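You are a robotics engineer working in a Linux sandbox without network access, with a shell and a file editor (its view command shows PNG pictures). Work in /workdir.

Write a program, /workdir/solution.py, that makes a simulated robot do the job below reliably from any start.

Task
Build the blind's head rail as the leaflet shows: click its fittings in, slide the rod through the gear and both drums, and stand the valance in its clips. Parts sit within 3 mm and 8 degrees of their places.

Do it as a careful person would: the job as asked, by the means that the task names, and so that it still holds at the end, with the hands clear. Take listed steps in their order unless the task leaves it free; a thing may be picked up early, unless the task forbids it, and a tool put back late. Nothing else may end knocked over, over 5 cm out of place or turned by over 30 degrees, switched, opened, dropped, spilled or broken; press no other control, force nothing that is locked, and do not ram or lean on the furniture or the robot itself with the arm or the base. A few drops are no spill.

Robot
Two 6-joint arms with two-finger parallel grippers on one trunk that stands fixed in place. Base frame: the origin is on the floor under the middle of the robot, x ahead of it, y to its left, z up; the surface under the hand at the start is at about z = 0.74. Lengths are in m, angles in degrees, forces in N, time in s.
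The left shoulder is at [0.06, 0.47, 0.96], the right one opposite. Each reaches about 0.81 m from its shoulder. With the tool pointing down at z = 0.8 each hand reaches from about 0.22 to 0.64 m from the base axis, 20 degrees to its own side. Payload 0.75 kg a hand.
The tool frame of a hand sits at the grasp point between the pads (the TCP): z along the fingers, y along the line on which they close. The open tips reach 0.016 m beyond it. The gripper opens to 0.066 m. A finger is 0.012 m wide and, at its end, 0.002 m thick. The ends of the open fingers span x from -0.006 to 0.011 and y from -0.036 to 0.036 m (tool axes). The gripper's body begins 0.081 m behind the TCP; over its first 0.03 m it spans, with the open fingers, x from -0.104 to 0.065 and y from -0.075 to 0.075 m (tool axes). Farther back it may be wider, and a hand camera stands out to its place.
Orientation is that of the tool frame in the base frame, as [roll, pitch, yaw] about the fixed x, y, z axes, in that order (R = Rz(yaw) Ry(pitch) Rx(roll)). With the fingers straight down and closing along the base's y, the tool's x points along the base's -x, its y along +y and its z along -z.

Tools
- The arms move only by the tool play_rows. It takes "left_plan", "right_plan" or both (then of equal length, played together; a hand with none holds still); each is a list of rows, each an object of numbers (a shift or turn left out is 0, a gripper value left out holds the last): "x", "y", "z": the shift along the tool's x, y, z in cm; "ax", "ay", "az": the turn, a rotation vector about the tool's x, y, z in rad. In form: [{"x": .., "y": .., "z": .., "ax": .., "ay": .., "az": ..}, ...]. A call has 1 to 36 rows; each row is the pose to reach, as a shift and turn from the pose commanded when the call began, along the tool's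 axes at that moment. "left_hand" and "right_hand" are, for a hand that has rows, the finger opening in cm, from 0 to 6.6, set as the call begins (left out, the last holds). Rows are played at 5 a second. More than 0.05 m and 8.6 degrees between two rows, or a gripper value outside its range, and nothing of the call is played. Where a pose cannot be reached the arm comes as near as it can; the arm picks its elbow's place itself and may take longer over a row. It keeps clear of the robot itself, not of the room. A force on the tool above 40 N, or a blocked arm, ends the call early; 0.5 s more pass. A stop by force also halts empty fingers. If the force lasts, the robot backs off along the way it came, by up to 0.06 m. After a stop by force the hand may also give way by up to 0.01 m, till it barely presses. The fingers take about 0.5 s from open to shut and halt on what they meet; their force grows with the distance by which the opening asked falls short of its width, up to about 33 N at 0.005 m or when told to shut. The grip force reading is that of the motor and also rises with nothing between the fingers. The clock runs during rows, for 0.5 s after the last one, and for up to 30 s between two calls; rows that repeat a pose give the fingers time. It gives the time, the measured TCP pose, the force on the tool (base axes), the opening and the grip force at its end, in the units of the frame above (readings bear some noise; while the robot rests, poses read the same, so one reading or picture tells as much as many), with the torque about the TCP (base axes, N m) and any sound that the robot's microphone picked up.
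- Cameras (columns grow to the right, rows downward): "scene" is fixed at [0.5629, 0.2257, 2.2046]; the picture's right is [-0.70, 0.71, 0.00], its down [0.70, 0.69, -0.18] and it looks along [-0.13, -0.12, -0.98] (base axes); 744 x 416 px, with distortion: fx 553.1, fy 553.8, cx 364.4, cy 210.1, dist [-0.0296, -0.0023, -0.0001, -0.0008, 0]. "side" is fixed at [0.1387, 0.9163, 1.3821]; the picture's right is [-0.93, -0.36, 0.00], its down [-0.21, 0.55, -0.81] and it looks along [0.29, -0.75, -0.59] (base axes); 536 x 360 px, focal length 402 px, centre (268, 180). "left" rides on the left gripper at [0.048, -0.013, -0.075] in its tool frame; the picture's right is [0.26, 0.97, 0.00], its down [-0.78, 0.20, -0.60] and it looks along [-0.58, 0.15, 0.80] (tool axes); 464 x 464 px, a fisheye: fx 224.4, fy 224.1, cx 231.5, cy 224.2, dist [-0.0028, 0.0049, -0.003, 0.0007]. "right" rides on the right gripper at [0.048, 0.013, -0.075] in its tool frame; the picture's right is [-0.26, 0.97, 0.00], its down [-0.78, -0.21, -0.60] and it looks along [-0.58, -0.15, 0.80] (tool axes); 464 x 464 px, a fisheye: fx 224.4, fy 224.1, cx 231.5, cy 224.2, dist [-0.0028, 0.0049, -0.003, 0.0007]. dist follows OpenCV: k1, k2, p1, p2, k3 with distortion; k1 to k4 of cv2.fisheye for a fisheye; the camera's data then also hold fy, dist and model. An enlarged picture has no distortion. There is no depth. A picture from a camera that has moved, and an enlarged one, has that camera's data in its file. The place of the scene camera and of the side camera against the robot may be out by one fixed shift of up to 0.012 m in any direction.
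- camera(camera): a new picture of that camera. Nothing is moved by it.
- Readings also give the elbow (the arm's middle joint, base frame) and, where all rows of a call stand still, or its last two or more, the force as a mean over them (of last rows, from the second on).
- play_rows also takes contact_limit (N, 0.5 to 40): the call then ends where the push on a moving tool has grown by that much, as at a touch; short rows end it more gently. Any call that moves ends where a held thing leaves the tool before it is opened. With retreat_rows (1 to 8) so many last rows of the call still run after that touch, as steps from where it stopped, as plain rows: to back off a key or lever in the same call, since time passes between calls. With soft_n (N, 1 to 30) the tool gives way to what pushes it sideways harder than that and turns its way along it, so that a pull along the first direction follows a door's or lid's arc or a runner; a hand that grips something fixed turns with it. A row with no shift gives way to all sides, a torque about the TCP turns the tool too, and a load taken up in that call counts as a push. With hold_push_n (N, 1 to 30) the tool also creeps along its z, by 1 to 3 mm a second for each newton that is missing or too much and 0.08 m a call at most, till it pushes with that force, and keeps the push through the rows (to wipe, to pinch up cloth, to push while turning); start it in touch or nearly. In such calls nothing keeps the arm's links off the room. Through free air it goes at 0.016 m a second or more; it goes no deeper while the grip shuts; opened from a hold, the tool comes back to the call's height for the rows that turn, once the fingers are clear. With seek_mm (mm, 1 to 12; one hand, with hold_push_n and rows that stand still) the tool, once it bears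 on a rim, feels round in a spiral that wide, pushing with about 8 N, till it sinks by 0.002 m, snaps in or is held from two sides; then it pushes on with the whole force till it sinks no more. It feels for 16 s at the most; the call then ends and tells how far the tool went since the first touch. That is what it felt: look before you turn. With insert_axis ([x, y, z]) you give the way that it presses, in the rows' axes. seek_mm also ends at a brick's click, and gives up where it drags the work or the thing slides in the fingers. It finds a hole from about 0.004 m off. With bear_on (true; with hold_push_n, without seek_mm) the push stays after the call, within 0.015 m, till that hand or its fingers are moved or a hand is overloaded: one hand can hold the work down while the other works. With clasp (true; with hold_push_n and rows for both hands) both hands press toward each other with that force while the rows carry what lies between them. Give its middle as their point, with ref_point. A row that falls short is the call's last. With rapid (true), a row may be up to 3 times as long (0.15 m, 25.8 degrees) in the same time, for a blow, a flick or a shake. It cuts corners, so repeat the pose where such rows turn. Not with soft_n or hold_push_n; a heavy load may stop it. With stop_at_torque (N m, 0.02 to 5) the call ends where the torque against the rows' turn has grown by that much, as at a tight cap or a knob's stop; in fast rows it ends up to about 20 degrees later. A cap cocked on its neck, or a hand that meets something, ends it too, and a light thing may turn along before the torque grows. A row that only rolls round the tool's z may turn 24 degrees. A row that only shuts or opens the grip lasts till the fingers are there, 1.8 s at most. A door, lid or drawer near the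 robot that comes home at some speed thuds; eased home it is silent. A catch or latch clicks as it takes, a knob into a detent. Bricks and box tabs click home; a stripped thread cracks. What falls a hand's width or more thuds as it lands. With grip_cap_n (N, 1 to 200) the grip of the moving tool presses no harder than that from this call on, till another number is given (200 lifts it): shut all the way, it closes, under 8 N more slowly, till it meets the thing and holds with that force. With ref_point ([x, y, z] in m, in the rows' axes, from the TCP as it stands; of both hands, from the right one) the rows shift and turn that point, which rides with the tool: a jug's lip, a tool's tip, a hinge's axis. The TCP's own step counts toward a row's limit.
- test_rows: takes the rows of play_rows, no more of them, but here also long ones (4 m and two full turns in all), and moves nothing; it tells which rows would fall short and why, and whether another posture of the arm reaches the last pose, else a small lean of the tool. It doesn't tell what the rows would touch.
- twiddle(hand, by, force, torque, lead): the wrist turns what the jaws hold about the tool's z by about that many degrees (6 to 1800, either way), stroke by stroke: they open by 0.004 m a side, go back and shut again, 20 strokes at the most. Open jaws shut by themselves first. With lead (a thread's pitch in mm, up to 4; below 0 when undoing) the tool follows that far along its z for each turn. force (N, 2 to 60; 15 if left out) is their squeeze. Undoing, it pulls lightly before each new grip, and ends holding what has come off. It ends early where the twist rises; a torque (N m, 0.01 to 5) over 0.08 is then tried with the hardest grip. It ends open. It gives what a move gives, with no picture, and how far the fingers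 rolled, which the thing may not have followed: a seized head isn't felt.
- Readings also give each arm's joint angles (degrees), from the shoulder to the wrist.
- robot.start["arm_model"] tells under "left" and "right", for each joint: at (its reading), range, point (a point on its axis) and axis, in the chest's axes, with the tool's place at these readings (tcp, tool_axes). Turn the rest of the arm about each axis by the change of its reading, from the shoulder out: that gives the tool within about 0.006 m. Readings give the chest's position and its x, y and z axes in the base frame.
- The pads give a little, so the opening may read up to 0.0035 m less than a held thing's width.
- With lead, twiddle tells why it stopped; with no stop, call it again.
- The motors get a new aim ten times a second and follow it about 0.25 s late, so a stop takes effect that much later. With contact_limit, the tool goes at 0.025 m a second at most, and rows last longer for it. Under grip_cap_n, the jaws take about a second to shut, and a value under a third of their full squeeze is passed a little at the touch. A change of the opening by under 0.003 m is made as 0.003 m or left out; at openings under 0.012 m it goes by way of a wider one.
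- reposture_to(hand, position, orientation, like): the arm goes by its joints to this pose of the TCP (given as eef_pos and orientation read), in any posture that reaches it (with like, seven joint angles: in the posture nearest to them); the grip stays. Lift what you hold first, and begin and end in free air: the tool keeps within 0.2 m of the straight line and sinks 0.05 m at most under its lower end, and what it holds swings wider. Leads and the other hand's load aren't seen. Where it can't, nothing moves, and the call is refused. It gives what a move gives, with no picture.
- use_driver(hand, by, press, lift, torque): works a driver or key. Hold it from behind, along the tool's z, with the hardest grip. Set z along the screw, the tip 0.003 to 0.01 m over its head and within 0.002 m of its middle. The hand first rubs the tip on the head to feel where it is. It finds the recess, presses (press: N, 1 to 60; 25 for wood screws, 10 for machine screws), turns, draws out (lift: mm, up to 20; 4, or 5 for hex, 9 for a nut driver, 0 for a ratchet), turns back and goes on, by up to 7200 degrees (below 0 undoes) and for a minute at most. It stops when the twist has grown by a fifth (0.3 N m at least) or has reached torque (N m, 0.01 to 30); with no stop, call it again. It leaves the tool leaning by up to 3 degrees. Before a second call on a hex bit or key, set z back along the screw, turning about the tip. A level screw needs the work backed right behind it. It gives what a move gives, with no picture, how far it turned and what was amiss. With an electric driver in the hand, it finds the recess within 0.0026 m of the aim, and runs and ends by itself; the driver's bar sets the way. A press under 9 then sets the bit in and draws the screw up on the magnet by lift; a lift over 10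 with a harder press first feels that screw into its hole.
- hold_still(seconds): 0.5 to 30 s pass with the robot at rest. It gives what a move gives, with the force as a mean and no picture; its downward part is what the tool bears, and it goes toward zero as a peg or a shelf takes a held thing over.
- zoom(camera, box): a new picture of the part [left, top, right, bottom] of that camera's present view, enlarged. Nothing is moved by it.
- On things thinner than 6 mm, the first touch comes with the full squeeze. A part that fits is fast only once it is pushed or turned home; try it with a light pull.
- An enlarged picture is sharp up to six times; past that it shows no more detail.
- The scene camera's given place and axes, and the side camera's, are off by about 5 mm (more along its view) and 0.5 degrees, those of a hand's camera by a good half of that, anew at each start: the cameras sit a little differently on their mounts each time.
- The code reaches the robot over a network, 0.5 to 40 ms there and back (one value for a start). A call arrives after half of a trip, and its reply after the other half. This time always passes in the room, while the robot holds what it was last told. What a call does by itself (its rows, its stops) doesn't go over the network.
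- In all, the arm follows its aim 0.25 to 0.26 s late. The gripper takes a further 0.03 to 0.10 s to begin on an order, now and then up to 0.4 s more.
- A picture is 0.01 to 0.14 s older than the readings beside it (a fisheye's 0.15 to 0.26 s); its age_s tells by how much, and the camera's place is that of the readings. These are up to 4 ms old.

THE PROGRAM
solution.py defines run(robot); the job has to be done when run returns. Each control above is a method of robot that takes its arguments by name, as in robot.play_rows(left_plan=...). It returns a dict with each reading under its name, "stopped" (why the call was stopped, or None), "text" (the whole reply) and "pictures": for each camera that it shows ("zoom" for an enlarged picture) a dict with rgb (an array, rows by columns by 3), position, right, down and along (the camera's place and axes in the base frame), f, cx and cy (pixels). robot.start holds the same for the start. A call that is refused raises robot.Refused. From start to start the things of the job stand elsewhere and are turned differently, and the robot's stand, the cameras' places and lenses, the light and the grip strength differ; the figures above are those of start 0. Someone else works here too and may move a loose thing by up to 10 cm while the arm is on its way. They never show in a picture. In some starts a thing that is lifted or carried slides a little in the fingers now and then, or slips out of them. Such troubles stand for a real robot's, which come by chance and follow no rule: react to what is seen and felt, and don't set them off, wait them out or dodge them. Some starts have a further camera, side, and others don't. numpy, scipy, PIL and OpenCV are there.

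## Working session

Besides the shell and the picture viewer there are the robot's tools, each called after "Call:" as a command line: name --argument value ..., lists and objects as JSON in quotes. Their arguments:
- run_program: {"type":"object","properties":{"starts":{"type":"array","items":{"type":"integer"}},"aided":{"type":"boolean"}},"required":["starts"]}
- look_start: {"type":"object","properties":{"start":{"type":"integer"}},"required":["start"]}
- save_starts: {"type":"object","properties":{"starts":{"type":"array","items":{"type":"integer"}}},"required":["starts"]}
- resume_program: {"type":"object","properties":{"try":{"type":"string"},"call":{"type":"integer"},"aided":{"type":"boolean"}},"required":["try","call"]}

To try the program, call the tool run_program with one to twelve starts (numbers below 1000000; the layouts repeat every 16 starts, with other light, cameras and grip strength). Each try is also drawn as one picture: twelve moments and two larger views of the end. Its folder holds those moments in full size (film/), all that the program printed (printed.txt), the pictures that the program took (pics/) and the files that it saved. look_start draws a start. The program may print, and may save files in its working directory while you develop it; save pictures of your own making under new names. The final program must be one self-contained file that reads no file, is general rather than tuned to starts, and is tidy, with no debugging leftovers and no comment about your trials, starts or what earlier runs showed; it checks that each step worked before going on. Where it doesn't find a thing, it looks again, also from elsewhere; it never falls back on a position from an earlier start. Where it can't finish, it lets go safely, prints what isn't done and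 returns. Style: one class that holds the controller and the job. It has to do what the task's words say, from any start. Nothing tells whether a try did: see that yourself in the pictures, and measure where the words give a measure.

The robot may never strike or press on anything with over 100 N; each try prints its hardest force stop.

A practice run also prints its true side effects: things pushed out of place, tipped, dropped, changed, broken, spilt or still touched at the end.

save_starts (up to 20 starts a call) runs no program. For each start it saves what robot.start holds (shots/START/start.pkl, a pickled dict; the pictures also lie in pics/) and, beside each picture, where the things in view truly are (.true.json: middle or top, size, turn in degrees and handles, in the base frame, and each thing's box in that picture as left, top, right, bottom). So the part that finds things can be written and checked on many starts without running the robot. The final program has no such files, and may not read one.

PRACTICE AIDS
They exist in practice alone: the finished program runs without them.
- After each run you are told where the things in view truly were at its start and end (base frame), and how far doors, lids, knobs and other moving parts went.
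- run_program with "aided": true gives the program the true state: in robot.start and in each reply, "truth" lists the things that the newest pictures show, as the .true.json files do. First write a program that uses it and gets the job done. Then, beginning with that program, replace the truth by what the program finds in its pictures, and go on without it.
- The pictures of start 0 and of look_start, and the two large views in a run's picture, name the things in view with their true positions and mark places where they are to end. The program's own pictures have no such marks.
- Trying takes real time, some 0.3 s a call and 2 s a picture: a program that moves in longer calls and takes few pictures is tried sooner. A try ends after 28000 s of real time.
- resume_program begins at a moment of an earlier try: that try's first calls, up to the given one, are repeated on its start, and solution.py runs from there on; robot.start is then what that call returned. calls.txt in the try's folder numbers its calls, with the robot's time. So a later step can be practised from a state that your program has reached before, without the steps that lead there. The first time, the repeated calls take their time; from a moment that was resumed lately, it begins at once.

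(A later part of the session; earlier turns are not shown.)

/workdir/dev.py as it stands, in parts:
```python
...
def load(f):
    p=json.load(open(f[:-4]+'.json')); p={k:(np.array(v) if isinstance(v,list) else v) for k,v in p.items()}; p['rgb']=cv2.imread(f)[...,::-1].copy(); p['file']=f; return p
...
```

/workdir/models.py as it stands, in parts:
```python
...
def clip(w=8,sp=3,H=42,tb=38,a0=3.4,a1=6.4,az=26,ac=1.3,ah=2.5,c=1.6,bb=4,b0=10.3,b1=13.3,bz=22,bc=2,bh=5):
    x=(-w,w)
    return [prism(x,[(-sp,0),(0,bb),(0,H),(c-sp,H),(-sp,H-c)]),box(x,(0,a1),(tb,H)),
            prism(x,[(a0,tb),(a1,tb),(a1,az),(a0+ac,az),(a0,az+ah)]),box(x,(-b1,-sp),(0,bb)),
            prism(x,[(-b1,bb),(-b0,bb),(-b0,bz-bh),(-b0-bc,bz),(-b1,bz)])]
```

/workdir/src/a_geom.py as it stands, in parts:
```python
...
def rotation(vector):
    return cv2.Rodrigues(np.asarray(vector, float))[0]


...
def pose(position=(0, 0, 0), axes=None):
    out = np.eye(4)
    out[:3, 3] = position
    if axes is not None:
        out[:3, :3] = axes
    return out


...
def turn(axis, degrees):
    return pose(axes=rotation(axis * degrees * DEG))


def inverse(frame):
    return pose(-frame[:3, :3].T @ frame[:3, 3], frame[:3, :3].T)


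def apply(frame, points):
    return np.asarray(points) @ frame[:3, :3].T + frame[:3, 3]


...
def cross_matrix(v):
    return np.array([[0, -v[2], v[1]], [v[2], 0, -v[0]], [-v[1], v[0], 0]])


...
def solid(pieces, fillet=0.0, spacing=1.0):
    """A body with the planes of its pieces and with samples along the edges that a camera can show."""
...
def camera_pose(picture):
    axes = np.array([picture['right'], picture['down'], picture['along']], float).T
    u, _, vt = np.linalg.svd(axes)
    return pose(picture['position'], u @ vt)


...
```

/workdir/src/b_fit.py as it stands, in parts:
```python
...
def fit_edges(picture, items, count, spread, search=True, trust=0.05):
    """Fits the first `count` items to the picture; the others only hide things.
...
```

View /workdir/start0/pics/000_scene.png

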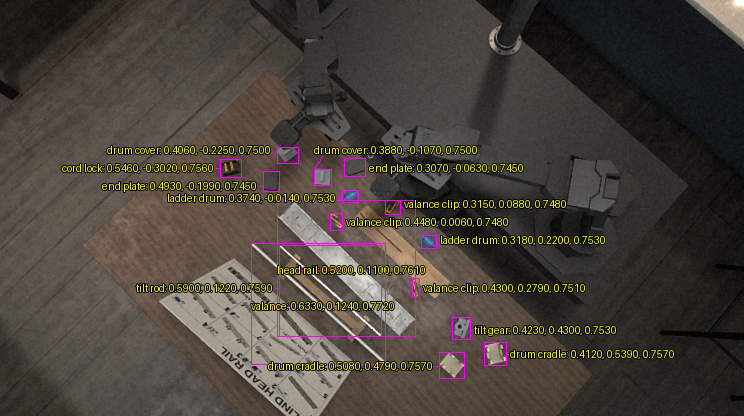

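View /workdir/v/leaf.png

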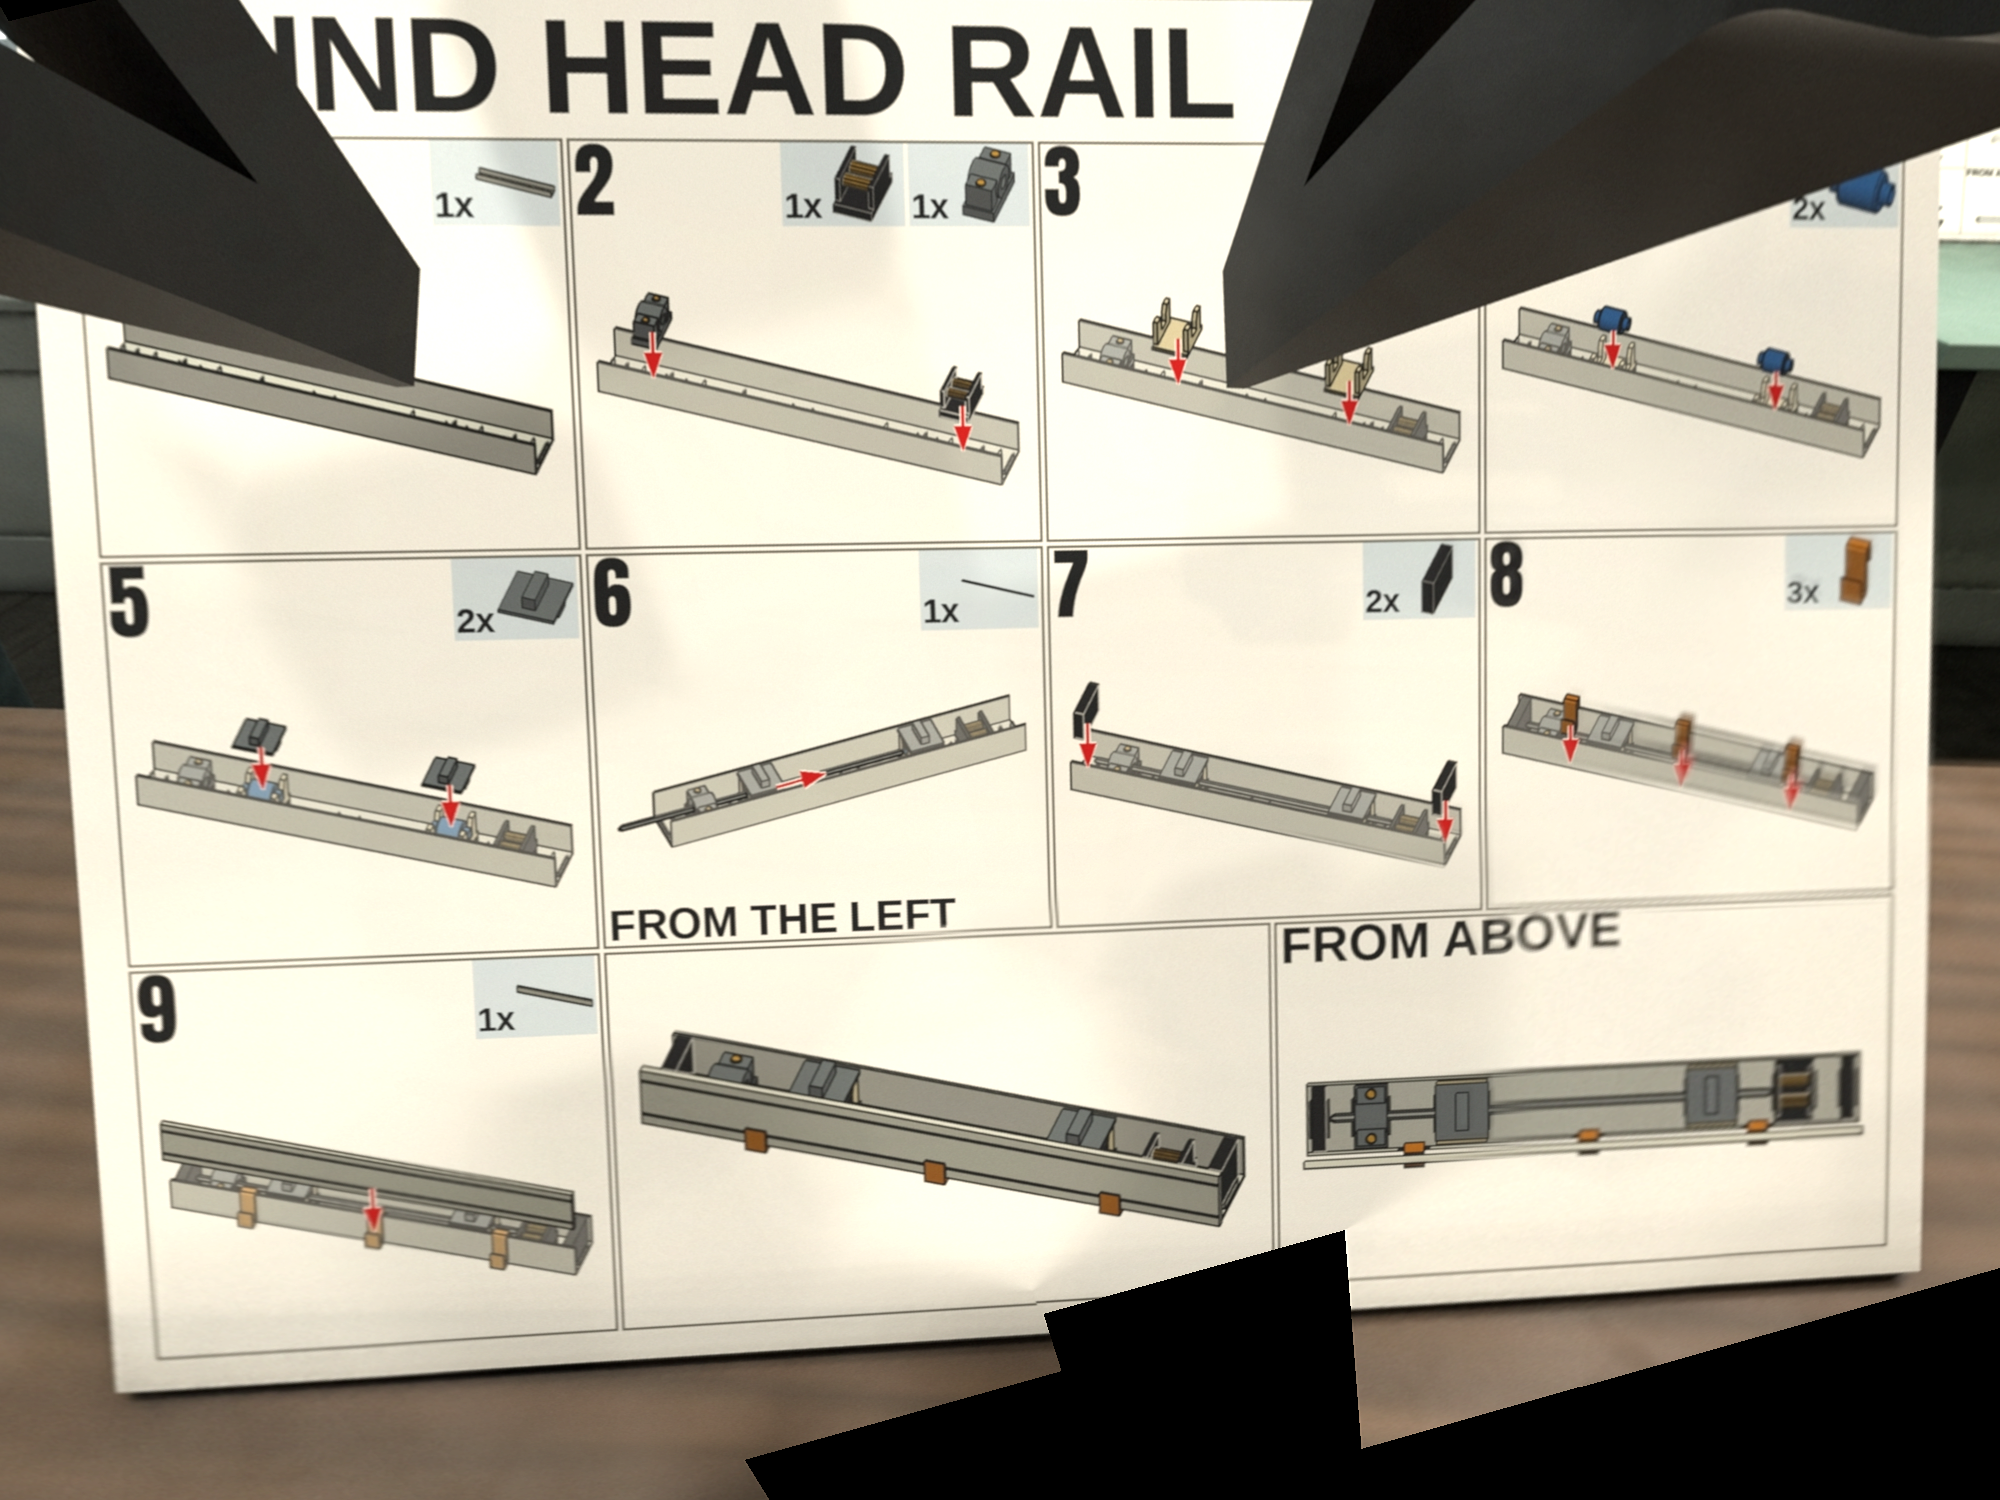

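```bash
cd /workdir && cat t1.py t5.py lib0.py truth.py mont.py; cat solution.py | tail -60
```

```text
from cal import *
def rail(L=222,W=28.5,wi=26.5,H=40,fl=2,rh=7,rw=15,rt=1,e0=205.5,e1=220.5,g0=-188,g1=-158,c0=78,c1=122,l0=150.5,l1=186.5,nb=140,nd=11,nw=1.5,nh=43,ny0=28.5,ny1=26.5):
    P=[box((-L,L),(-W,W),(0,fl)),box((-L,L),(wi,W),(0,H)),box((-L,L),(-W,-wi),(0,H))]
    for x in (-e1,-e0,g0,g1,-c1,-c0,c0,c1,l0,l1,e0,e1): P.append(box((x-rt,x+rt),(-rw,rw),(fl,rh)))
    for x in (-nb,0,nb):
        for s in (-1,1): P.append(box((x+s*nd-nw,x+s*nd+nw),(-ny0,-ny1),(H,nh)))
    return P
import inspect
def defaults(f): return {k:float(v.default) for k,v in inspect.signature(f).parameters.items()}
if __name__=='__main__':
    par=defaults(rail); body=solid(rail(**par),0.3,1.5)
    views=[]
    for s in (1,4,9):
        st,log=pickle.load(open(f'runs/008_start{s}/log.pkl','rb'))
        t=[t for t in st['truth'] if t['name']=='head rail'][0]
        Tw=pose([*t['centre'][:2],0.74])@turn(Z,t['yaw'])
        for h,last,pic,z in log:
            T=inverse(camera_pose(pic))@Tw
            # prior: camera turned about the tcp
            S=np.zeros((6,6)); tcp=apply(inverse(camera_pose(pic)),last[h+'_eef_pos'])
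            S[:3,:3]=np.eye(3)*6*MM; S[3:,3:]=np.eye(3)*2.5*DEG; S[:3,3:]=-cross_matrix(T[:3,3]-tcp)*2.5*DEG
            t0=time.time(); f=fit_edges(pic,[(body,T)],1,S); dt=time.time()-t0
            Tc=Tw@inverse(f.frames[0]); Tt=pose(last[h+'_eef_pos'],Rotation.from_euler('xyz',last[h+'_orientation'],degrees=True).as_matrix())
            Ttrue=Tc@inverse(camera_pose(pic))@Tt; d=gap(Ttrue,Tt)
            print(s,h,f.found,d[:3]/MM,d[3:]/DEG,round(dt,2))
            views.append([pic,f.frames[0]]); views.append([z,f.frames[0]])
    pickle.dump([[{k:v for k,v in p.items() if k not in('smooth','slopes','faint')},T] for p,T in views],open('railviews.pkl','wb'))
    mont([overlay(p,[(body,T)],scale=1) for p,T in views[0:30:2]],5,'v/m.png',0.85)
from models import *
def finger(zt=16,tx0=-3.5,tx1=8.5,tt=1.5,x1=21,y1i=2,y1o=19,x0=-24,z0=-40,y0i=2.5,y0o=22,cx=22,cz=-40,cr=8,yi=2.5,yo=22):
    tip=box((tx0,tx1),(0,tt),(zt,))
    front=[(x1,y1i,-30),(x1,y1o,-30)]; back=[(x0,y0i,z0),(x0,y0o,z0)]
    bump=barrel([(yi,cr),(yo,cr)],cx,cz,16)[:,[1,0,2]]
    return [np.vstack([tip,front,back]),bump,box((x0+2,cx),(yi,yo),(-75,-40))]
def hand(w,**p):
    F=finger(**p); return [f+[0,w/2,0] for f in F]+[mirrored(f+[0,w/2,0],1,-1) for f in F]
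def toolpose(r,h): return pose(r[h+'_eef_pos'],Rotation.from_euler('xyz',r[h+'_orientation'],degrees=True).as_matrix())
if __name__=='__main__':
    st,log=pickle.load(open('runs/009_start0/log.pkl','rb'))
    out=[]
    for r,p,z in [log[6],log[9]]:
        T=inverse(camera_pose(p))@toolpose(r,'left'); print(inverse(T))
        out+=[overlay(p,[(solid(hand(r['left_grip_width']/MM)),T)],scale=2,gamma=0.5)]
    for r,p,z in [log[0],log[3]]:
        T=inverse(camera_pose(z))@toolpose(r,'left')
        out+=[overlay(z,[(solid(hand(r['left_grip_width']/MM)),T)],scale=2,gamma=0.5)[:,:928]]
    mont(out,2,'v/m.png',1)
import numpy as np, cv2
from scipy.spatial.transform import Rotation as Rot
def Rrpy(o): return Rot.from_euler('xyz', o, degrees=True).as_matrix()
def Rz(a): return Rot.from_euler('z', a, degrees=True).as_matrix()
def Ry(a): return Rot.from_euler('y', a, degrees=True).as_matrix()
def Rx(a): return Rot.from_euler('x', a, degrees=True).as_matrix()
DOWN = np.diag([-1., 1., -1.])
class B:
    def __init__(s, robot):
        s.r = robot; s.last = robot.start
        s.cmd = {h: (np.array(s.last[h+'_eef_pos']), Rrpy(s.last[h+'_orientation'])) for h in ('left','right')}
    def pose(s,h): return np.array(s.last[h+'_eef_pos']), Rrpy(s.last[h+'_orientation'])
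    def move(s, h, p, R, step=0.04, astep=8, hand=None, hold=0, **kw):
        p=np.array(p,float)
        while True:
            p0,R0 = s.cmd[h]
            d = R0.T@(p-p0); rv = Rot.from_matrix(R0.T@R).as_rotvec()
            n = max(1,int(np.ceil(max(np.linalg.norm(d)/step, np.degrees(np.linalg.norm(rv))/astep))))
            m=min(n,36-hold)
            rows=[]
            for i in list(range(1,m+1))+[m]*hold:
                t=i/n; rows.append(dict(x=100*d[0]*t,y=100*d[1]*t,z=100*d[2]*t,ax=rv[0]*t,ay=rv[1]*t,az=rv[2]*t))
            a={h+'_plan':rows}
            if hand is not None: a[h+'_hand']=hand
            s.last=s.r.play_rows(**a,**kw)
            s.cmd[h]=(p0+R0@d*m/n, R0@Rot.from_rotvec(rv*m/n).as_matrix())
            if m==n or s.last['stopped']: return s.last
    def zoom_at(s,cam,P,half,pic):
        u=project(pic,np.array(P)[None])[0]
        return s.r.zoom(camera=cam,box=[int(u[0]-half),int(u[1]-half),int(u[0]+half),int(u[1]+half)])
def project(pic,P):
    Rc=np.array([pic['right'],pic['down'],pic['along']]); q=(np.asarray(P)-pic['position'])@Rc.T
    x=q[...,0]/q[...,2]; y=q[...,1]/q[...,2]
    if pic.get('model')=='fisheye':
        r=np.hypot(q[...,0],q[...,1])+1e-12; th=np.arctan2(r,q[...,2]); k=pic['dist']
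        td=th*(1+k[0]*th**2+k[1]*th**4+k[2]*th**6+k[3]*th**8); x=q[...,0]/r*td; y=q[...,1]/r*td
    elif pic.get('model')=='radial':
        k=pic['dist']; r2=x*x+y*y; g=1+k[0]*r2+k[1]*r2**2+k[4]*r2**3
        x,y=x*g+2*k[2]*x*y+k[3]*(r2+2*x*x), y*g+k[2]*(r2+2*y*y)+2*k[3]*x*y
    return np.stack([pic['f']*x+pic['cx'],pic.get('fy',pic['f'])*y+pic['cy']],-1)
import json,glob
def truth(i):
    T={}
    for f in glob.glob(f'shots/{i}/pics/*.true.json'):
        for t in json.load(open(f))['things']: T[(t['name'],tuple(t['centre']))]=t
    return [T[k] for k in sorted(T)]
import sys,cv2,numpy as np,glob
def mont(files,cols,out,scale=1.0,rot=False,label=True):
    ims=[]
    for f in files:
        im=cv2.imread(f) if isinstance(f,str) else f
        if rot: im=cv2.rotate(im,cv2.ROTATE_180)
        if scale!=1: im=cv2.resize(im,None,fx=scale,fy=scale,interpolation=cv2.INTER_CUBIC if scale>1 else cv2.INTER_AREA)
        im=im.copy()
        if label and isinstance(f,str): cv2.putText(im,f.split('/')[-1][:-4],(3,14),0,0.5,(0,255,255),1)
        ims.append(im)
    H=max(i.shape[0] for i in ims); W=max(i.shape[1] for i in ims)
    rows=(len(ims)+cols-1)//cols
    g=np.zeros((rows*H,cols*W,3),np.uint8)
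    for k,i in enumerate(ims): g[k//cols*H:k//cols*H+i.shape[0],k%cols*W:k%cols*W+i.shape[1]]=i
    cv2.imwrite(out,g)
if __name__=='__main__':
    mont(sys.argv[4:],int(sys.argv[1]),'v/m.png',float(sys.argv[2]),sys.argv[3]=='r')
def project(pic,P):
    Rc=np.array([pic['right'],pic['down'],pic['along']]); q=(np.asarray(P)-pic['position'])@Rc.T
    x=q[...,0]/q[...,2]; y=q[...,1]/q[...,2]
    if pic.get('model')=='fisheye':
        r=np.hypot(q[...,0],q[...,1])+1e-12; th=np.arctan2(r,q[...,2]); k=pic['dist']
        td=th*(1+k[0]*th**2+k[1]*th**4+k[2]*th**6+k[3]*th**8); x=q[...,0]/r*td; y=q[...,1]/r*td
    elif pic.get('model')=='radial':
        k=pic['dist']; r2=x*x+y*y; g=1+k[0]*r2+k[1]*r2**2+k[4]*r2**3
        x,y=x*g+2*k[2]*x*y+k[3]*(r2+2*x*x), y*g+k[2]*(r2+2*y*y)+2*k[3]*x*y
    return np.stack([pic['f']*x+pic['cx'],pic.get('fy',pic['f'])*y+pic['cy']],-1)
import time,os,pickle
def slim(r): return {k:v for k,v in r.items() if k not in('pictures','truth')}
def run(robot):
    b=B(robot)
    T={t['name']:t for t in robot.start['truth']}
    c=np.array(T['head rail']['centre']); c[2]=0.74
    S={'left':np.array([0.06,0.47,0.96]),'right':np.array([0.06,-0.47,0.96])}
    park={'left':[0.3,0.6,1.05],'right':[0.25,-0.5,1.0]}
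    b.move('right',park['right'],DOWN); b.move('left',park['left'],DOWN)
    log=[]
    def close(h,P,R,half,name,d=0.06,x=0.03):
        P=np.array(P); p=P-R@np.array([x,0,d])
        b.move(h,[p[0],p[1],0.9],R); b.move(h,p,R,hold=3)
        pic=robot.camera(camera=h)['pictures'][h]
        z=b.zoom_at(h,P,half,pic)['pictures']['zoom']
        log.append((name,h,slim(b.last),pic,z))
        b.move(h,[p[0],p[1],0.9],R)
    if abs(c[1]-0.11)<0.002 and c[0]>0.5:
        for yaw,pitch in ((0,0),(0,-30),(-80,-25),(80,-25)):
            R=Rz(yaw)@Ry(pitch)@DOWN
            close('left',[0.38,0.18,0.748],R,150,'board',d=0.1,x=0.0)
        for name,P in (('drum',[0.318,0.22,0.753]),('gear',[0.423,0.43,0.753]),('cradle',[0.508,0.479,0.757])):
            for yaw,pitch in ((10,-40),(-85,-40),(95,-30)):
                close('left',P,Rz(yaw)@Ry(pitch)@DOWN,62,name,d=0.065,x=0.01)
        b.move('left',park['left'],DOWN)
        for name,P in (('cover',[0.406,-0.225,0.75]),('lock',[0.546,-0.302,0.756])):
            for yaw,pitch in ((0,-45),(80,-45),(40,-45)):
                close('right',P,Rz(yaw)@Ry(pitch)@DOWN,62,name,d=0.065,x=0.01)
    else:
        rng=np.random.default_rng(int(c[1]*1000))
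        for h in ('left','right'):
            n=0
            while n<(26 if h=='left' else 16):
                yaw=rng.choice([0,90,-90,-45,45])+rng.uniform(-15,15); pitch=rng.choice([0,0,-20,-40,20])
                R=Rz(yaw)@Ry(pitch)@Rx(rng.uniform(-12,12))@DOWN
                P=c+[rng.uniform(-0.03,0.02),rng.uniform(-0.22,0.22),0.02]
                p=P-R@np.array([0,0,rng.uniform(0.08,0.13)]); p[2]=max(p[2],0.86)
                if np.linalg.norm(p-0.2*R[:,2]-S[h])>0.59: 
                    if rng.random()<0.002: n+=1
                    continue
                n+=1
                b.move(h,p,R,hold=3)
                log.append(('far',h,slim(b.last),robot.camera(camera=h)['pictures'][h],b.cmd[h]))
                if n%6==0:
                    for k in range(6):
                        p=p+rng.normal(size=3)*0.002
                        b.move(h,p,R,hold=2)
                        log.append(('near',h,slim(b.last),robot.camera(camera=h)['pictures'][h],b.cmd[h]))
            b.move(h,park[h],DOWN)
    pickle.dump((robot.start,log),open('log.pkl','wb'))
```

```bash
cd /workdir && python3 -c "
import pickle,pprint
s=pickle.load(open('shots/0/start.pkl','rb'))
pprint.pprint(s['arm_model'],width=200,compact=True)
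print(s['text'][:1500])
print([k for k in s])
st,log=pickle.load(open('runs/010_start1/log.pkl','rb'))
print(log[3][2])
"; cat t4.py; cat runs/010_start1/calls.txt | head -8
```

```text
{'left': {'at': [60.51, 17.39, 0.0, 64.85, 0.09, 98.99, 60.26],
          'axis': [[0.0, 0.0, -1.0], [0.8705, 0.4922, 0.0], [0.0, 0.0, 0.0], [0.8705, 0.4922, 0.0], [-0.4877, 0.8625, -0.1351], [0.8706, 0.4921, -0.0016], [0.0119, -0.0178, 0.9998]],
          'point': [[0.06, 0.47, -0.0481], [0.06, 0.47, 0.0], [0.06, 0.47, 0.0], [0.1321, 0.3425, 0.2685], [0.2297, 0.17, 0.2955], [0.2784, 0.0837, 0.309], [0.2772, 0.0856, 0.2043]],
          'range': [[-175.0, 175.0], [-104.0, 70.0], [0.0, 0.0], [2.0, 178.0], [-175.0, 175.0], [-105.0, 126.0], [-175.0, 175.0]],
          'slides': [False, False, False, False, False, False, False],
          'tcp': [0.2761, 0.0873, 0.1093],
          'tool_axes': [[-0.9999, 0.0037, 0.0112], [0.0039, 0.9998, 0.0178], [-0.0111, 0.0178, -0.9998]]},
 'right': {'at': [52.04, 17.67, 0.0, 67.5, 0.16, 96.08, 51.64],
           'axis': [[0.0, 0.0, 1.0], [-0.7884, 0.6152, 0.0], [0.0, 0.0, 0.0], [-0.7884, 0.6152, 0.0], [0.613, 0.7856, 0.0843], [-0.7885, 0.615, 0.0028], [-0.0156, -0.0154, -0.9998]],
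           'point': [[0.06, -0.47, -0.048], [0.06, -0.47, 0.0], [0.06, -0.47, 0.0], [0.1509, -0.3535, 0.2678], [0.2735, -0.1964, 0.2846], [0.3348, -0.1178, 0.2931], [0.3332, -0.1194, 0.1883]],
           'range': [[-175.0, 175.0], [-104.0, 70.0], [0.0, 0.0], [2.0, 178.0], [-175.0, 175.0], [-105.0, 126.0], [-175.0, 175.0]],
           'slides': [False, False, False, False, False, False, False],
           'tcp': [0.3318, -0.1209, 0.0934],
           'tool_axes': [[-0.9999, -0.0063, 0.0149], [-0.0065, 0.9999, -0.0153], [-0.0148, -0.0154, -0.9998]]}}
time: 0.0
left_eef_pos: [0.2763, 0.0871, 1.0692]
left_orientation: [179.0, -0.6, 179.8]
left_contact_force: [-0.8, -0.1, -0.4]
left_wrist_torque: [-0.04, 0.01, 0.03]
left_grip_width: 0.066
left_finger_force: 0.1
left_joint angles: [60.5, 17.4, 0.0, 64.8, 0.1, 99.0, 60.3]
left_elbow: [0.132, 0.3419, 1.228]
right_eef_pos: [0.3316, -0.121, 1.0534]
right_orientation: [-179.1, -0.9, -179.7]
right_contact_force: [0.1, 0.2, 1.1]
right_wrist_torque: [0.0, 0.04, -0.01]
right_grip_width: 0.066
right_finger_force: 0.1
right_joint angles: [52.0, 17.7, 0.0, 67.5, 0.2, 96.1, 51.6]
right_elbow: [0.1512, -0.3539, 1.2278]
chest position: [0.0001, -0.0, 0.9598]
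chest axes: [[1.0, -0.0002, 0.0], [0.0002, 1.0, 0.0], [0.0, 0.0, 1.0]]
['stopped', 'text', 'time', 'left_eef_pos', 'left_orientation', 'left_contact_force', 'left_wrist_torque', 'left_grip_width', 'left_finger_force', 'left_joint angles', 'left_elbow', 'right_eef_pos', 'right_orientation', 'right_contact_force', 'right_wrist_torque', 'right_grip_width', 'right_finger_force', 'right_joint angles', 'right_elbow', 'chest position', 'chest axes', 'pictures', 'arm_model']
{'stopped': None, 'text': "time: 16.5\nleft_eef_pos: [0.3901, 0.2458, 0.8618]\nleft_orientation: [-177.1, 20.2, -122.5]\nleft_contact_force: [-4.0, 3.3, 1.1]\nleft_mean force: [-4.49, 4.07, 0.07]\nleft_wrist_torque: [-0.06, -0.02, -0.13]\nleft_grip_width: 0.0659\nleft_finger_force: 0.0\nleft_joint angles: [44.2, 19.0, 0.0, 106.8, -24.2, 57.9, 114.8]\nleft_elbow: [0.1699, 0.363, 1.224]\nright_eef_pos: [0.2486, -0.4962, 0.9971]\nright_orientation: [178.9, 0.0, 179.8]\nright_contact_force: [2.2, 1.9, 1.1]\nright_mean force: [2.45, 0.27, 0.59]\nright_wrist_torque: [-0.03, 0.05, -0.05]\nright_grip_width: 0.0659\nright_finger_force: 0.0\nright_joint angles: [-9.0, -31.3, 0.0, 131.0, 1.1, 80.5, -9.0]\nright_elbow: [-0.044, -0.4541, 1.2469]\nleft joints allow a turn about the tool's z of: [290.0, -60.0]\nchest position: [0.0, 0.0, 0.9599]\nchest axes: [[1.0, 0.0, 0.0], [0.0, 1.0, 0.0], [0.0, 0.0, 1.0]]", 'time': 16.5, 'left_eef_pos': [0.3901, 0.2458, 0.8618], 'left_orientation': [-177.1, 20.2, -122.5], 'left_contact_force': [-4.0, 3.3, 1.1], 'left_mean force': [-4.49, 4.07, 0.07], 'left_wrist_torque': [-0.06, -0.02, -0.13], 'left_grip_width': 0.0659, 'left_finger_force': 0.0, 'left_joint angles': [44.2, 19.0, 0.0, 106.8, -24.2, 57.9, 114.8], 'left_elbow': [0.1699, 0.363, 1.224], 'right_eef_pos': [0.2486, -0.4962, 0.9971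], 'right_orientation': [178.9, 0.0, 179.8], 'right_contact_force': [2.2, 1.9, 1.1], 'right_mean force': [2.45, 0.27, 0.59], 'right_wrist_torque': [-0.03, 0.05, -0.05], 'right_grip_width': 0.0659, 'right_finger_force': 0.0, 'right_joint angles': [-9.0, -31.3, 0.0, 131.0, 1.1, 80.5, -9.0], 'right_elbow': [-0.044, -0.4541, 1.2469], "left joints allow a turn about the tool's z of": [290.0, -60.0], 'chest position': [0.0, 0.0, 0.9599], 'chest axes': [[1.0, 0.0, 0.0], [0.0, 1.0, 0.0], [0.0, 0.0, 1.0]]}
from models import *
T0=truth(0)
def find(n,y): return [t for t in T0 if t['name']==n and abs(t['centre'][1]-y)<0.01][0]
r6='runs/006_start0/pics/%03d_zoom.png'; r7='runs/007_start0/pics/%03d_zoom.png'; r10='runs/010_start0/pics/%03d_zoom.png'; r11='runs/011_start0/pics/%03d_zoom.png'
jobs={'gear':(gear,0.8,[('tilt gear',0.43,[r7%23,r7%28,r7%32,r6%8,r11%60])]),
'lock':(lock,0.6,[('cord lock',-0.302,[r7%39,r7%44,r7%49,r6%9,r11%101,r11%107,r11%113])]),
'cradle':(cradle,0.3,[('drum cradle',0.479,[r7%56,r7%60,r7%65,r6%10]),('drum cradle',0.539,[r6%13])]),
'drum':(drum,0,[('ladder drum',-0.014,[r7%7,r7%11,r7%16,r6%6]),('ladder drum',0.22,[r6%7,r11%31,r11%36,r11%43])]),
'cover':(cover,0.6,[('drum cover',-0.107,[r7%72,r7%77,r7%82,r6%11]),('drum cover',-0.225,[r6%14,r11%96])]),
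'plate':(plate,0.8,[('end plate',-0.199,[r7%89,r7%93,r7%98,r6%12,r11%84,r11%90]),('end plate',-0.063,[r6%15])]),
'clip':(clip,0.15,[('valance clip',0.088,[r10%83,r10%89,r10%95,r10%77,r6%18])])}
out=[]
for name in sys.argv[1:]:
    fn,fil,L=jobs[name]; par=defaults(fn); body=solid(fn(**par),fil,0.5); views=[]
    for n,y,files in L:
        t=find(n,y)
        for f in files:
            pic=load(f); best=None
            ups=[np.eye(4)] if t['tilt']==0 else [turn(Y,90),turn(Y,-90)]
            for U in ups:
                for dyaw in ((0,) if t['tilt']==0 else (0,90,180,270)):
                    Tw=pose(t['centre'])@turn(Z,t['yaw']+dyaw)@U@pose(-body.centre)
                    T=inverse(camera_pose(pic))@Tw
                    small=dict(pic); k=3; small['rgb']=cv2.resize(pic['rgb'],None,fx=1/k,fy=1/k,interpolation=cv2.INTER_AREA)
                    for q in ('f','cx','cy'): small[q]=pic[q]/k
                    r=fit_edges(small,[(body,T)],1,spread6(10,3))
                    if r and (best is None or r.found[0]>best.found[0]): best=r
            views.append([pic,best.frames[0]])
    views=[v for v in views if fit_edges(v[0],[(body,v[1])],1,spread6(1,1),False).found[0]>0.2]
    fixed={'gear':'by','lock':'by','cradle':'by','drum':'L','cover':'py','plate':'w','clip':'H'}[name]
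    print(name); body=calibrate(fn,par,views,[k for k in par if k!=fixed],fil,7,0.5,widths=(3,2,1.5,1,1,1,1))
    out+=[overlay(p,[(body,T)],scale=1,crop=380) for p,T in views[:5]]
mont(out,5,'v/m.png',1)
1 2.4 s play_rows
2 5.1 s play_rows
3 9.0 s play_rows
4 9.0 s camera
5 10.7 s play_rows
6 10.7 s camera
7 12.8 s play_rows
8 12.8 s camera
```

```bash
cd /workdir && cat > src/c_arm.py <<'EOF'


# ---------------------------------------------------------------- the arms' geometry

class Chain:
    """One arm: a turning base, shoulder, elbow and a ball wrist, with the same sense of turning on both sides."""

    def __init__(self, model, chest):
        used = [0, 1, 3, 4, 5, 6]
        points, side = np.array(model['point']), -1.0 if model['axis'][0][2] < 0 else 1.0
        self.signs = np.array([side, 1, 1, side, 1, side])
        self.used = used
        self.shoulder = np.asarray(chest) + points[1]
        upper = points[3] - points[1]
        self.upper = np.linalg.norm(upper)
        self.fore = np.linalg.norm(points[5] - points[3])
        self.hand = np.linalg.norm(np.array(model['tcp']) - points[5])
        ahead = np.cross(model['axis'][1], Z)
        self.kink = math.atan2(upper @ ahead, upper[2]) - model['at'][1] * DEG
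        limits = np.array(model['range'])[used] * self.signs[:, None] * DEG
        self.low, self.high = limits.min(1), limits.max(1)

    def joints(self, reading):
        return np.array(reading)[self.used] * self.signs * DEG

    def forward(self, q):
        """The tool's pose, and for each joint its axis and a point on it."""
        base = rotation(Z * q[0])
        elbow = self.shoulder + base @ rotation(Y * (q[1] + self.kink)) @ Z * self.upper
        fore = base @ rotation(Y * (q[1] + q[2]))
        wrist = elbow + fore[:, 2] * self.fore
        rolled = fore @ rotation(Z * q[3])
        tool = rolled @ rotation(Y * q[4]) @ rotation(Z * q[5])
        axes = np.array([Z, base[:, 1], base[:, 1], fore[:, 2], rolled[:, 1], tool[:, 2]])
        points = np.array([self.shoulder, self.shoulder, elbow, wrist, wrist, wrist])
        return pose(wrist + tool[:, 2] * self.hand, tool), axes, points

    def rates(self, q, point):
        """How each joint nudges a frame at this point that rides on the tool."""
        _, axes, points = self.forward(q)
        return np.vstack([np.cross(axes, point - points).T, axes.T])

    def solve(self, tool, near):
        """The joints for a tool pose that lie nearest to the given ones, limits aside; None if out of reach."""
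        x, y, z = tool[:3, 3] - tool[:3, 2] * self.hand - self.shoulder
        span = math.sqrt(x * x + y * y + z * z)
        bend = (span * span - self.upper ** 2 - self.fore ** 2) / (2 * self.upper * self.fore)
        if abs(bend) >= 1:
            return None
        bend = math.acos(bend)
        lean = math.atan2(math.hypot(x, y), z) - math.atan2(self.fore * math.sin(bend), self.upper + self.fore * math.cos(bend))
        q = np.array([math.atan2(y, x), lean - self.kink, bend + self.kink, 0, 0, 0])
        w = (rotation(Z * q[0]) @ rotation(Y * (q[1] + q[2]))).T @ tool[:3, :3]
        wrist = np.array([math.atan2(w[1, 2], w[0, 2]), math.acos(np.clip(w[2, 2], -1, 1)), math.atan2(w[2, 1], -w[2, 0])])
        options = [wrist, wrist * (1, -1, 1) + (math.pi, 0, math.pi)]
        options = [near[3:] + (option - near[3:] + math.pi) % (2 * math.pi) - math.pi for option in options]
        q[3:] = min(options, key=lambda option: np.abs(option - near[3:]).sum())
        return q

    def slack(self, q):
        """How far the joints are from their nearest limit."""
        return min((q - self.low).min(), (self.high - q).min())
EOF
cat > e1.py <<'EOF'
from dev import *
def railm():
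    P=[box((-222,222),(-28.5,28.5),(0,1.9)),box((-222,222),(26.1,28.5),(0,39.8)),box((-222,222),(-28.5,-26.1),(0,39.8))]
    for x in (-220.6,-205.2,-187.2,-157.1,-121.8,-77.7,77.7,121.8,150.1,186.3,205.2,220.6): P.append(box((x-1,x+1),(-15.1,15.1),(1.9,7.5)))
    for x in (-139,0,139):
        for s in (-1,1): P.append(box((x+s*10.9-1.5,x+s*10.9+1.5),(-28.5,-26.1),(39.8,42.5)))
    return solid(P,0.3,1.5)
def toolpose(r,h): return pose(r[h+'_eef_pos'],Rotation.from_euler('xyz',r[h+'_orientation'],degrees=True).as_matrix())
if __name__=='__main__':
    body=railm(); data={}
    for s in (1,3,9,20):
        st,log=pickle.load(open(f'runs/010_start{s}/log.pkl','rb'))
        t=[t for t in st['truth'] if t['name']=='head rail'][0]
        Tw=pose([*t['centre'][:2],0.74])@turn(Z,t['yaw'])
        rows=[]
        for kind,h,last,pic,cmd in log:
            ch=Chain(st['arm_model'][h],st['chest position'])
            T=inverse(camera_pose(pic))@Tw
            S=np.zeros((6,6)); tcp=apply(inverse(camera_pose(pic)),last[h+'_eef_pos'])
            S[:3,:3]=np.eye(3)*6*MM; S[3:,3:]=np.eye(3)*2.5*DEG; S[:3,3:]=-cross_matrix(T[:3,3]-tcp)*2.5*DEG
            f=fit_edges(pic,[(body,T)],1,S)
            f2=fit_edges(pic,[(body,f.frames[0])],1,S,False)
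            Tt=toolpose(last,h); q=ch.solve(Tt,ch.joints(last[h+'_joint angles']))
            rows.append(dict(kind=kind,h=h,q=q,qr=ch.joints(last[h+'_joint angles']),Tt=Tt,mount=inverse(Tt)@camera_pose(pic),T=f2.frames[0],info=f2.information,found=f2.found[0],cmd=pose(*cmd),stopped=last['stopped'],F=last.get(h+'_mean force'),M=last[h+'_wrist_torque']))
        data[s]=(st['arm_model'],st['chest position'],Tw,rows)
        print(s,t['yaw'],np.array([r['found'] for r in rows]))
        print(np.abs(np.array([r['q']-r['qr'] for r in rows])).max(0)/DEG)
    pickle.dump(data,open('kin.pkl','wb'))
EOF
python3 e1.py
```

```text
Traceback (most recent call last):
  File "/workdir/e1.py", line 22, in <module>
    f2=fit_edges(pic,[(body,f.frames[0])],1,S,False)
                            ^^^^^^^^
AttributeError: 'NoneType' object has no attribute 'frames'
```

```bash
cd /workdir && sed -i 's/^            f2=fit_edges/            if f is None: continue\n            f2=fit_edges/' e1.py && python3 e1.py
```

```text
1 -90.0 [0.47 0.62 0.44 0.6  0.57 0.51 0.5  0.53 0.53 0.54 0.53 0.53 0.71 0.62 0.44 0.61 0.29 0.27 0.3  0.31 0.32 0.33 0.27 0.62 0.62 0.57 0.43 0.46 0.48 0.48 0.46 0.47 0.46 0.44 0.47 0.38 0.46 0.49 0.44
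 0.42 0.51 0.51 0.49 0.52 0.51 0.55 0.55 0.3  0.24 0.71 0.65 0.69 0.68 0.41 0.62 0.62 0.61 0.52 0.53 0.54 0.63 0.36 0.43 0.7  0.57 0.57 0.6  0.59 0.61 0.6  0.58 0.59 0.59 0.55 0.65 0.48 0.69]
[0.07 0.13 0.24 0.39 0.16 0.27]
3 -90.0 [0.59 0.55 0.46 0.43 0.46 0.47 0.47 0.47 0.47 0.47 0.46 0.46 0.47 0.41 0.47 0.46 0.3  0.3  0.31 0.31 0.32 0.31 0.31 0.31 0.4  0.43 0.37 0.14 0.13 0.56 0.56 0.54 0.56 0.56 0.54 0.55 0.36 0.45 0.59
 0.6  0.56 0.52 0.51 0.51 0.53 0.52 0.5  0.52 0.57 0.58 0.37 0.54 0.59 0.54 0.6  0.62 0.58 0.6  0.63 0.59 0.58 0.62 0.35 0.46 0.53 0.62 0.46 0.62 0.62 0.62 0.62 0.64 0.64 0.64 0.39 0.63 0.65 0.63]
[0.11 0.67 1.38 1.07 0.6  1.09]
9 -90.0 [0.63 0.56 0.53 0.58 0.47 0.6  0.59 0.6  0.6  0.6  0.58 0.66 0.63 0.55 0.66 0.61 0.66 0.47 0.47 0.46 0.47 0.47 0.47 0.46 0.65 0.55 0.63 0.5  0.53 0.53 0.51 0.51 0.51 0.51 0.53 0.54 0.64 0.63 0.7
 0.41 0.64 0.62 0.61 0.61 0.6  0.61 0.6  0.61 0.61 0.64 0.55 0.63 0.56 0.63 0.64 0.42 0.43 0.43 0.46 0.44 0.44 0.43 0.5  0.6  0.56 0.58 0.57 0.53 0.53 0.58 0.58 0.58 0.56 0.53 0.53 0.55 0.52 0.61]Traceback (most recent call last):
  File "/workdir/e1.py", line 28, in <module>
    print(np.abs(np.array([r['q']-r['qr'] for r in rows])).max(0)/DEG)
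                           ~~~~~~^~~~~~~~
TypeError: unsupported operand type(s) for -: 'NoneType' and 'float'
```

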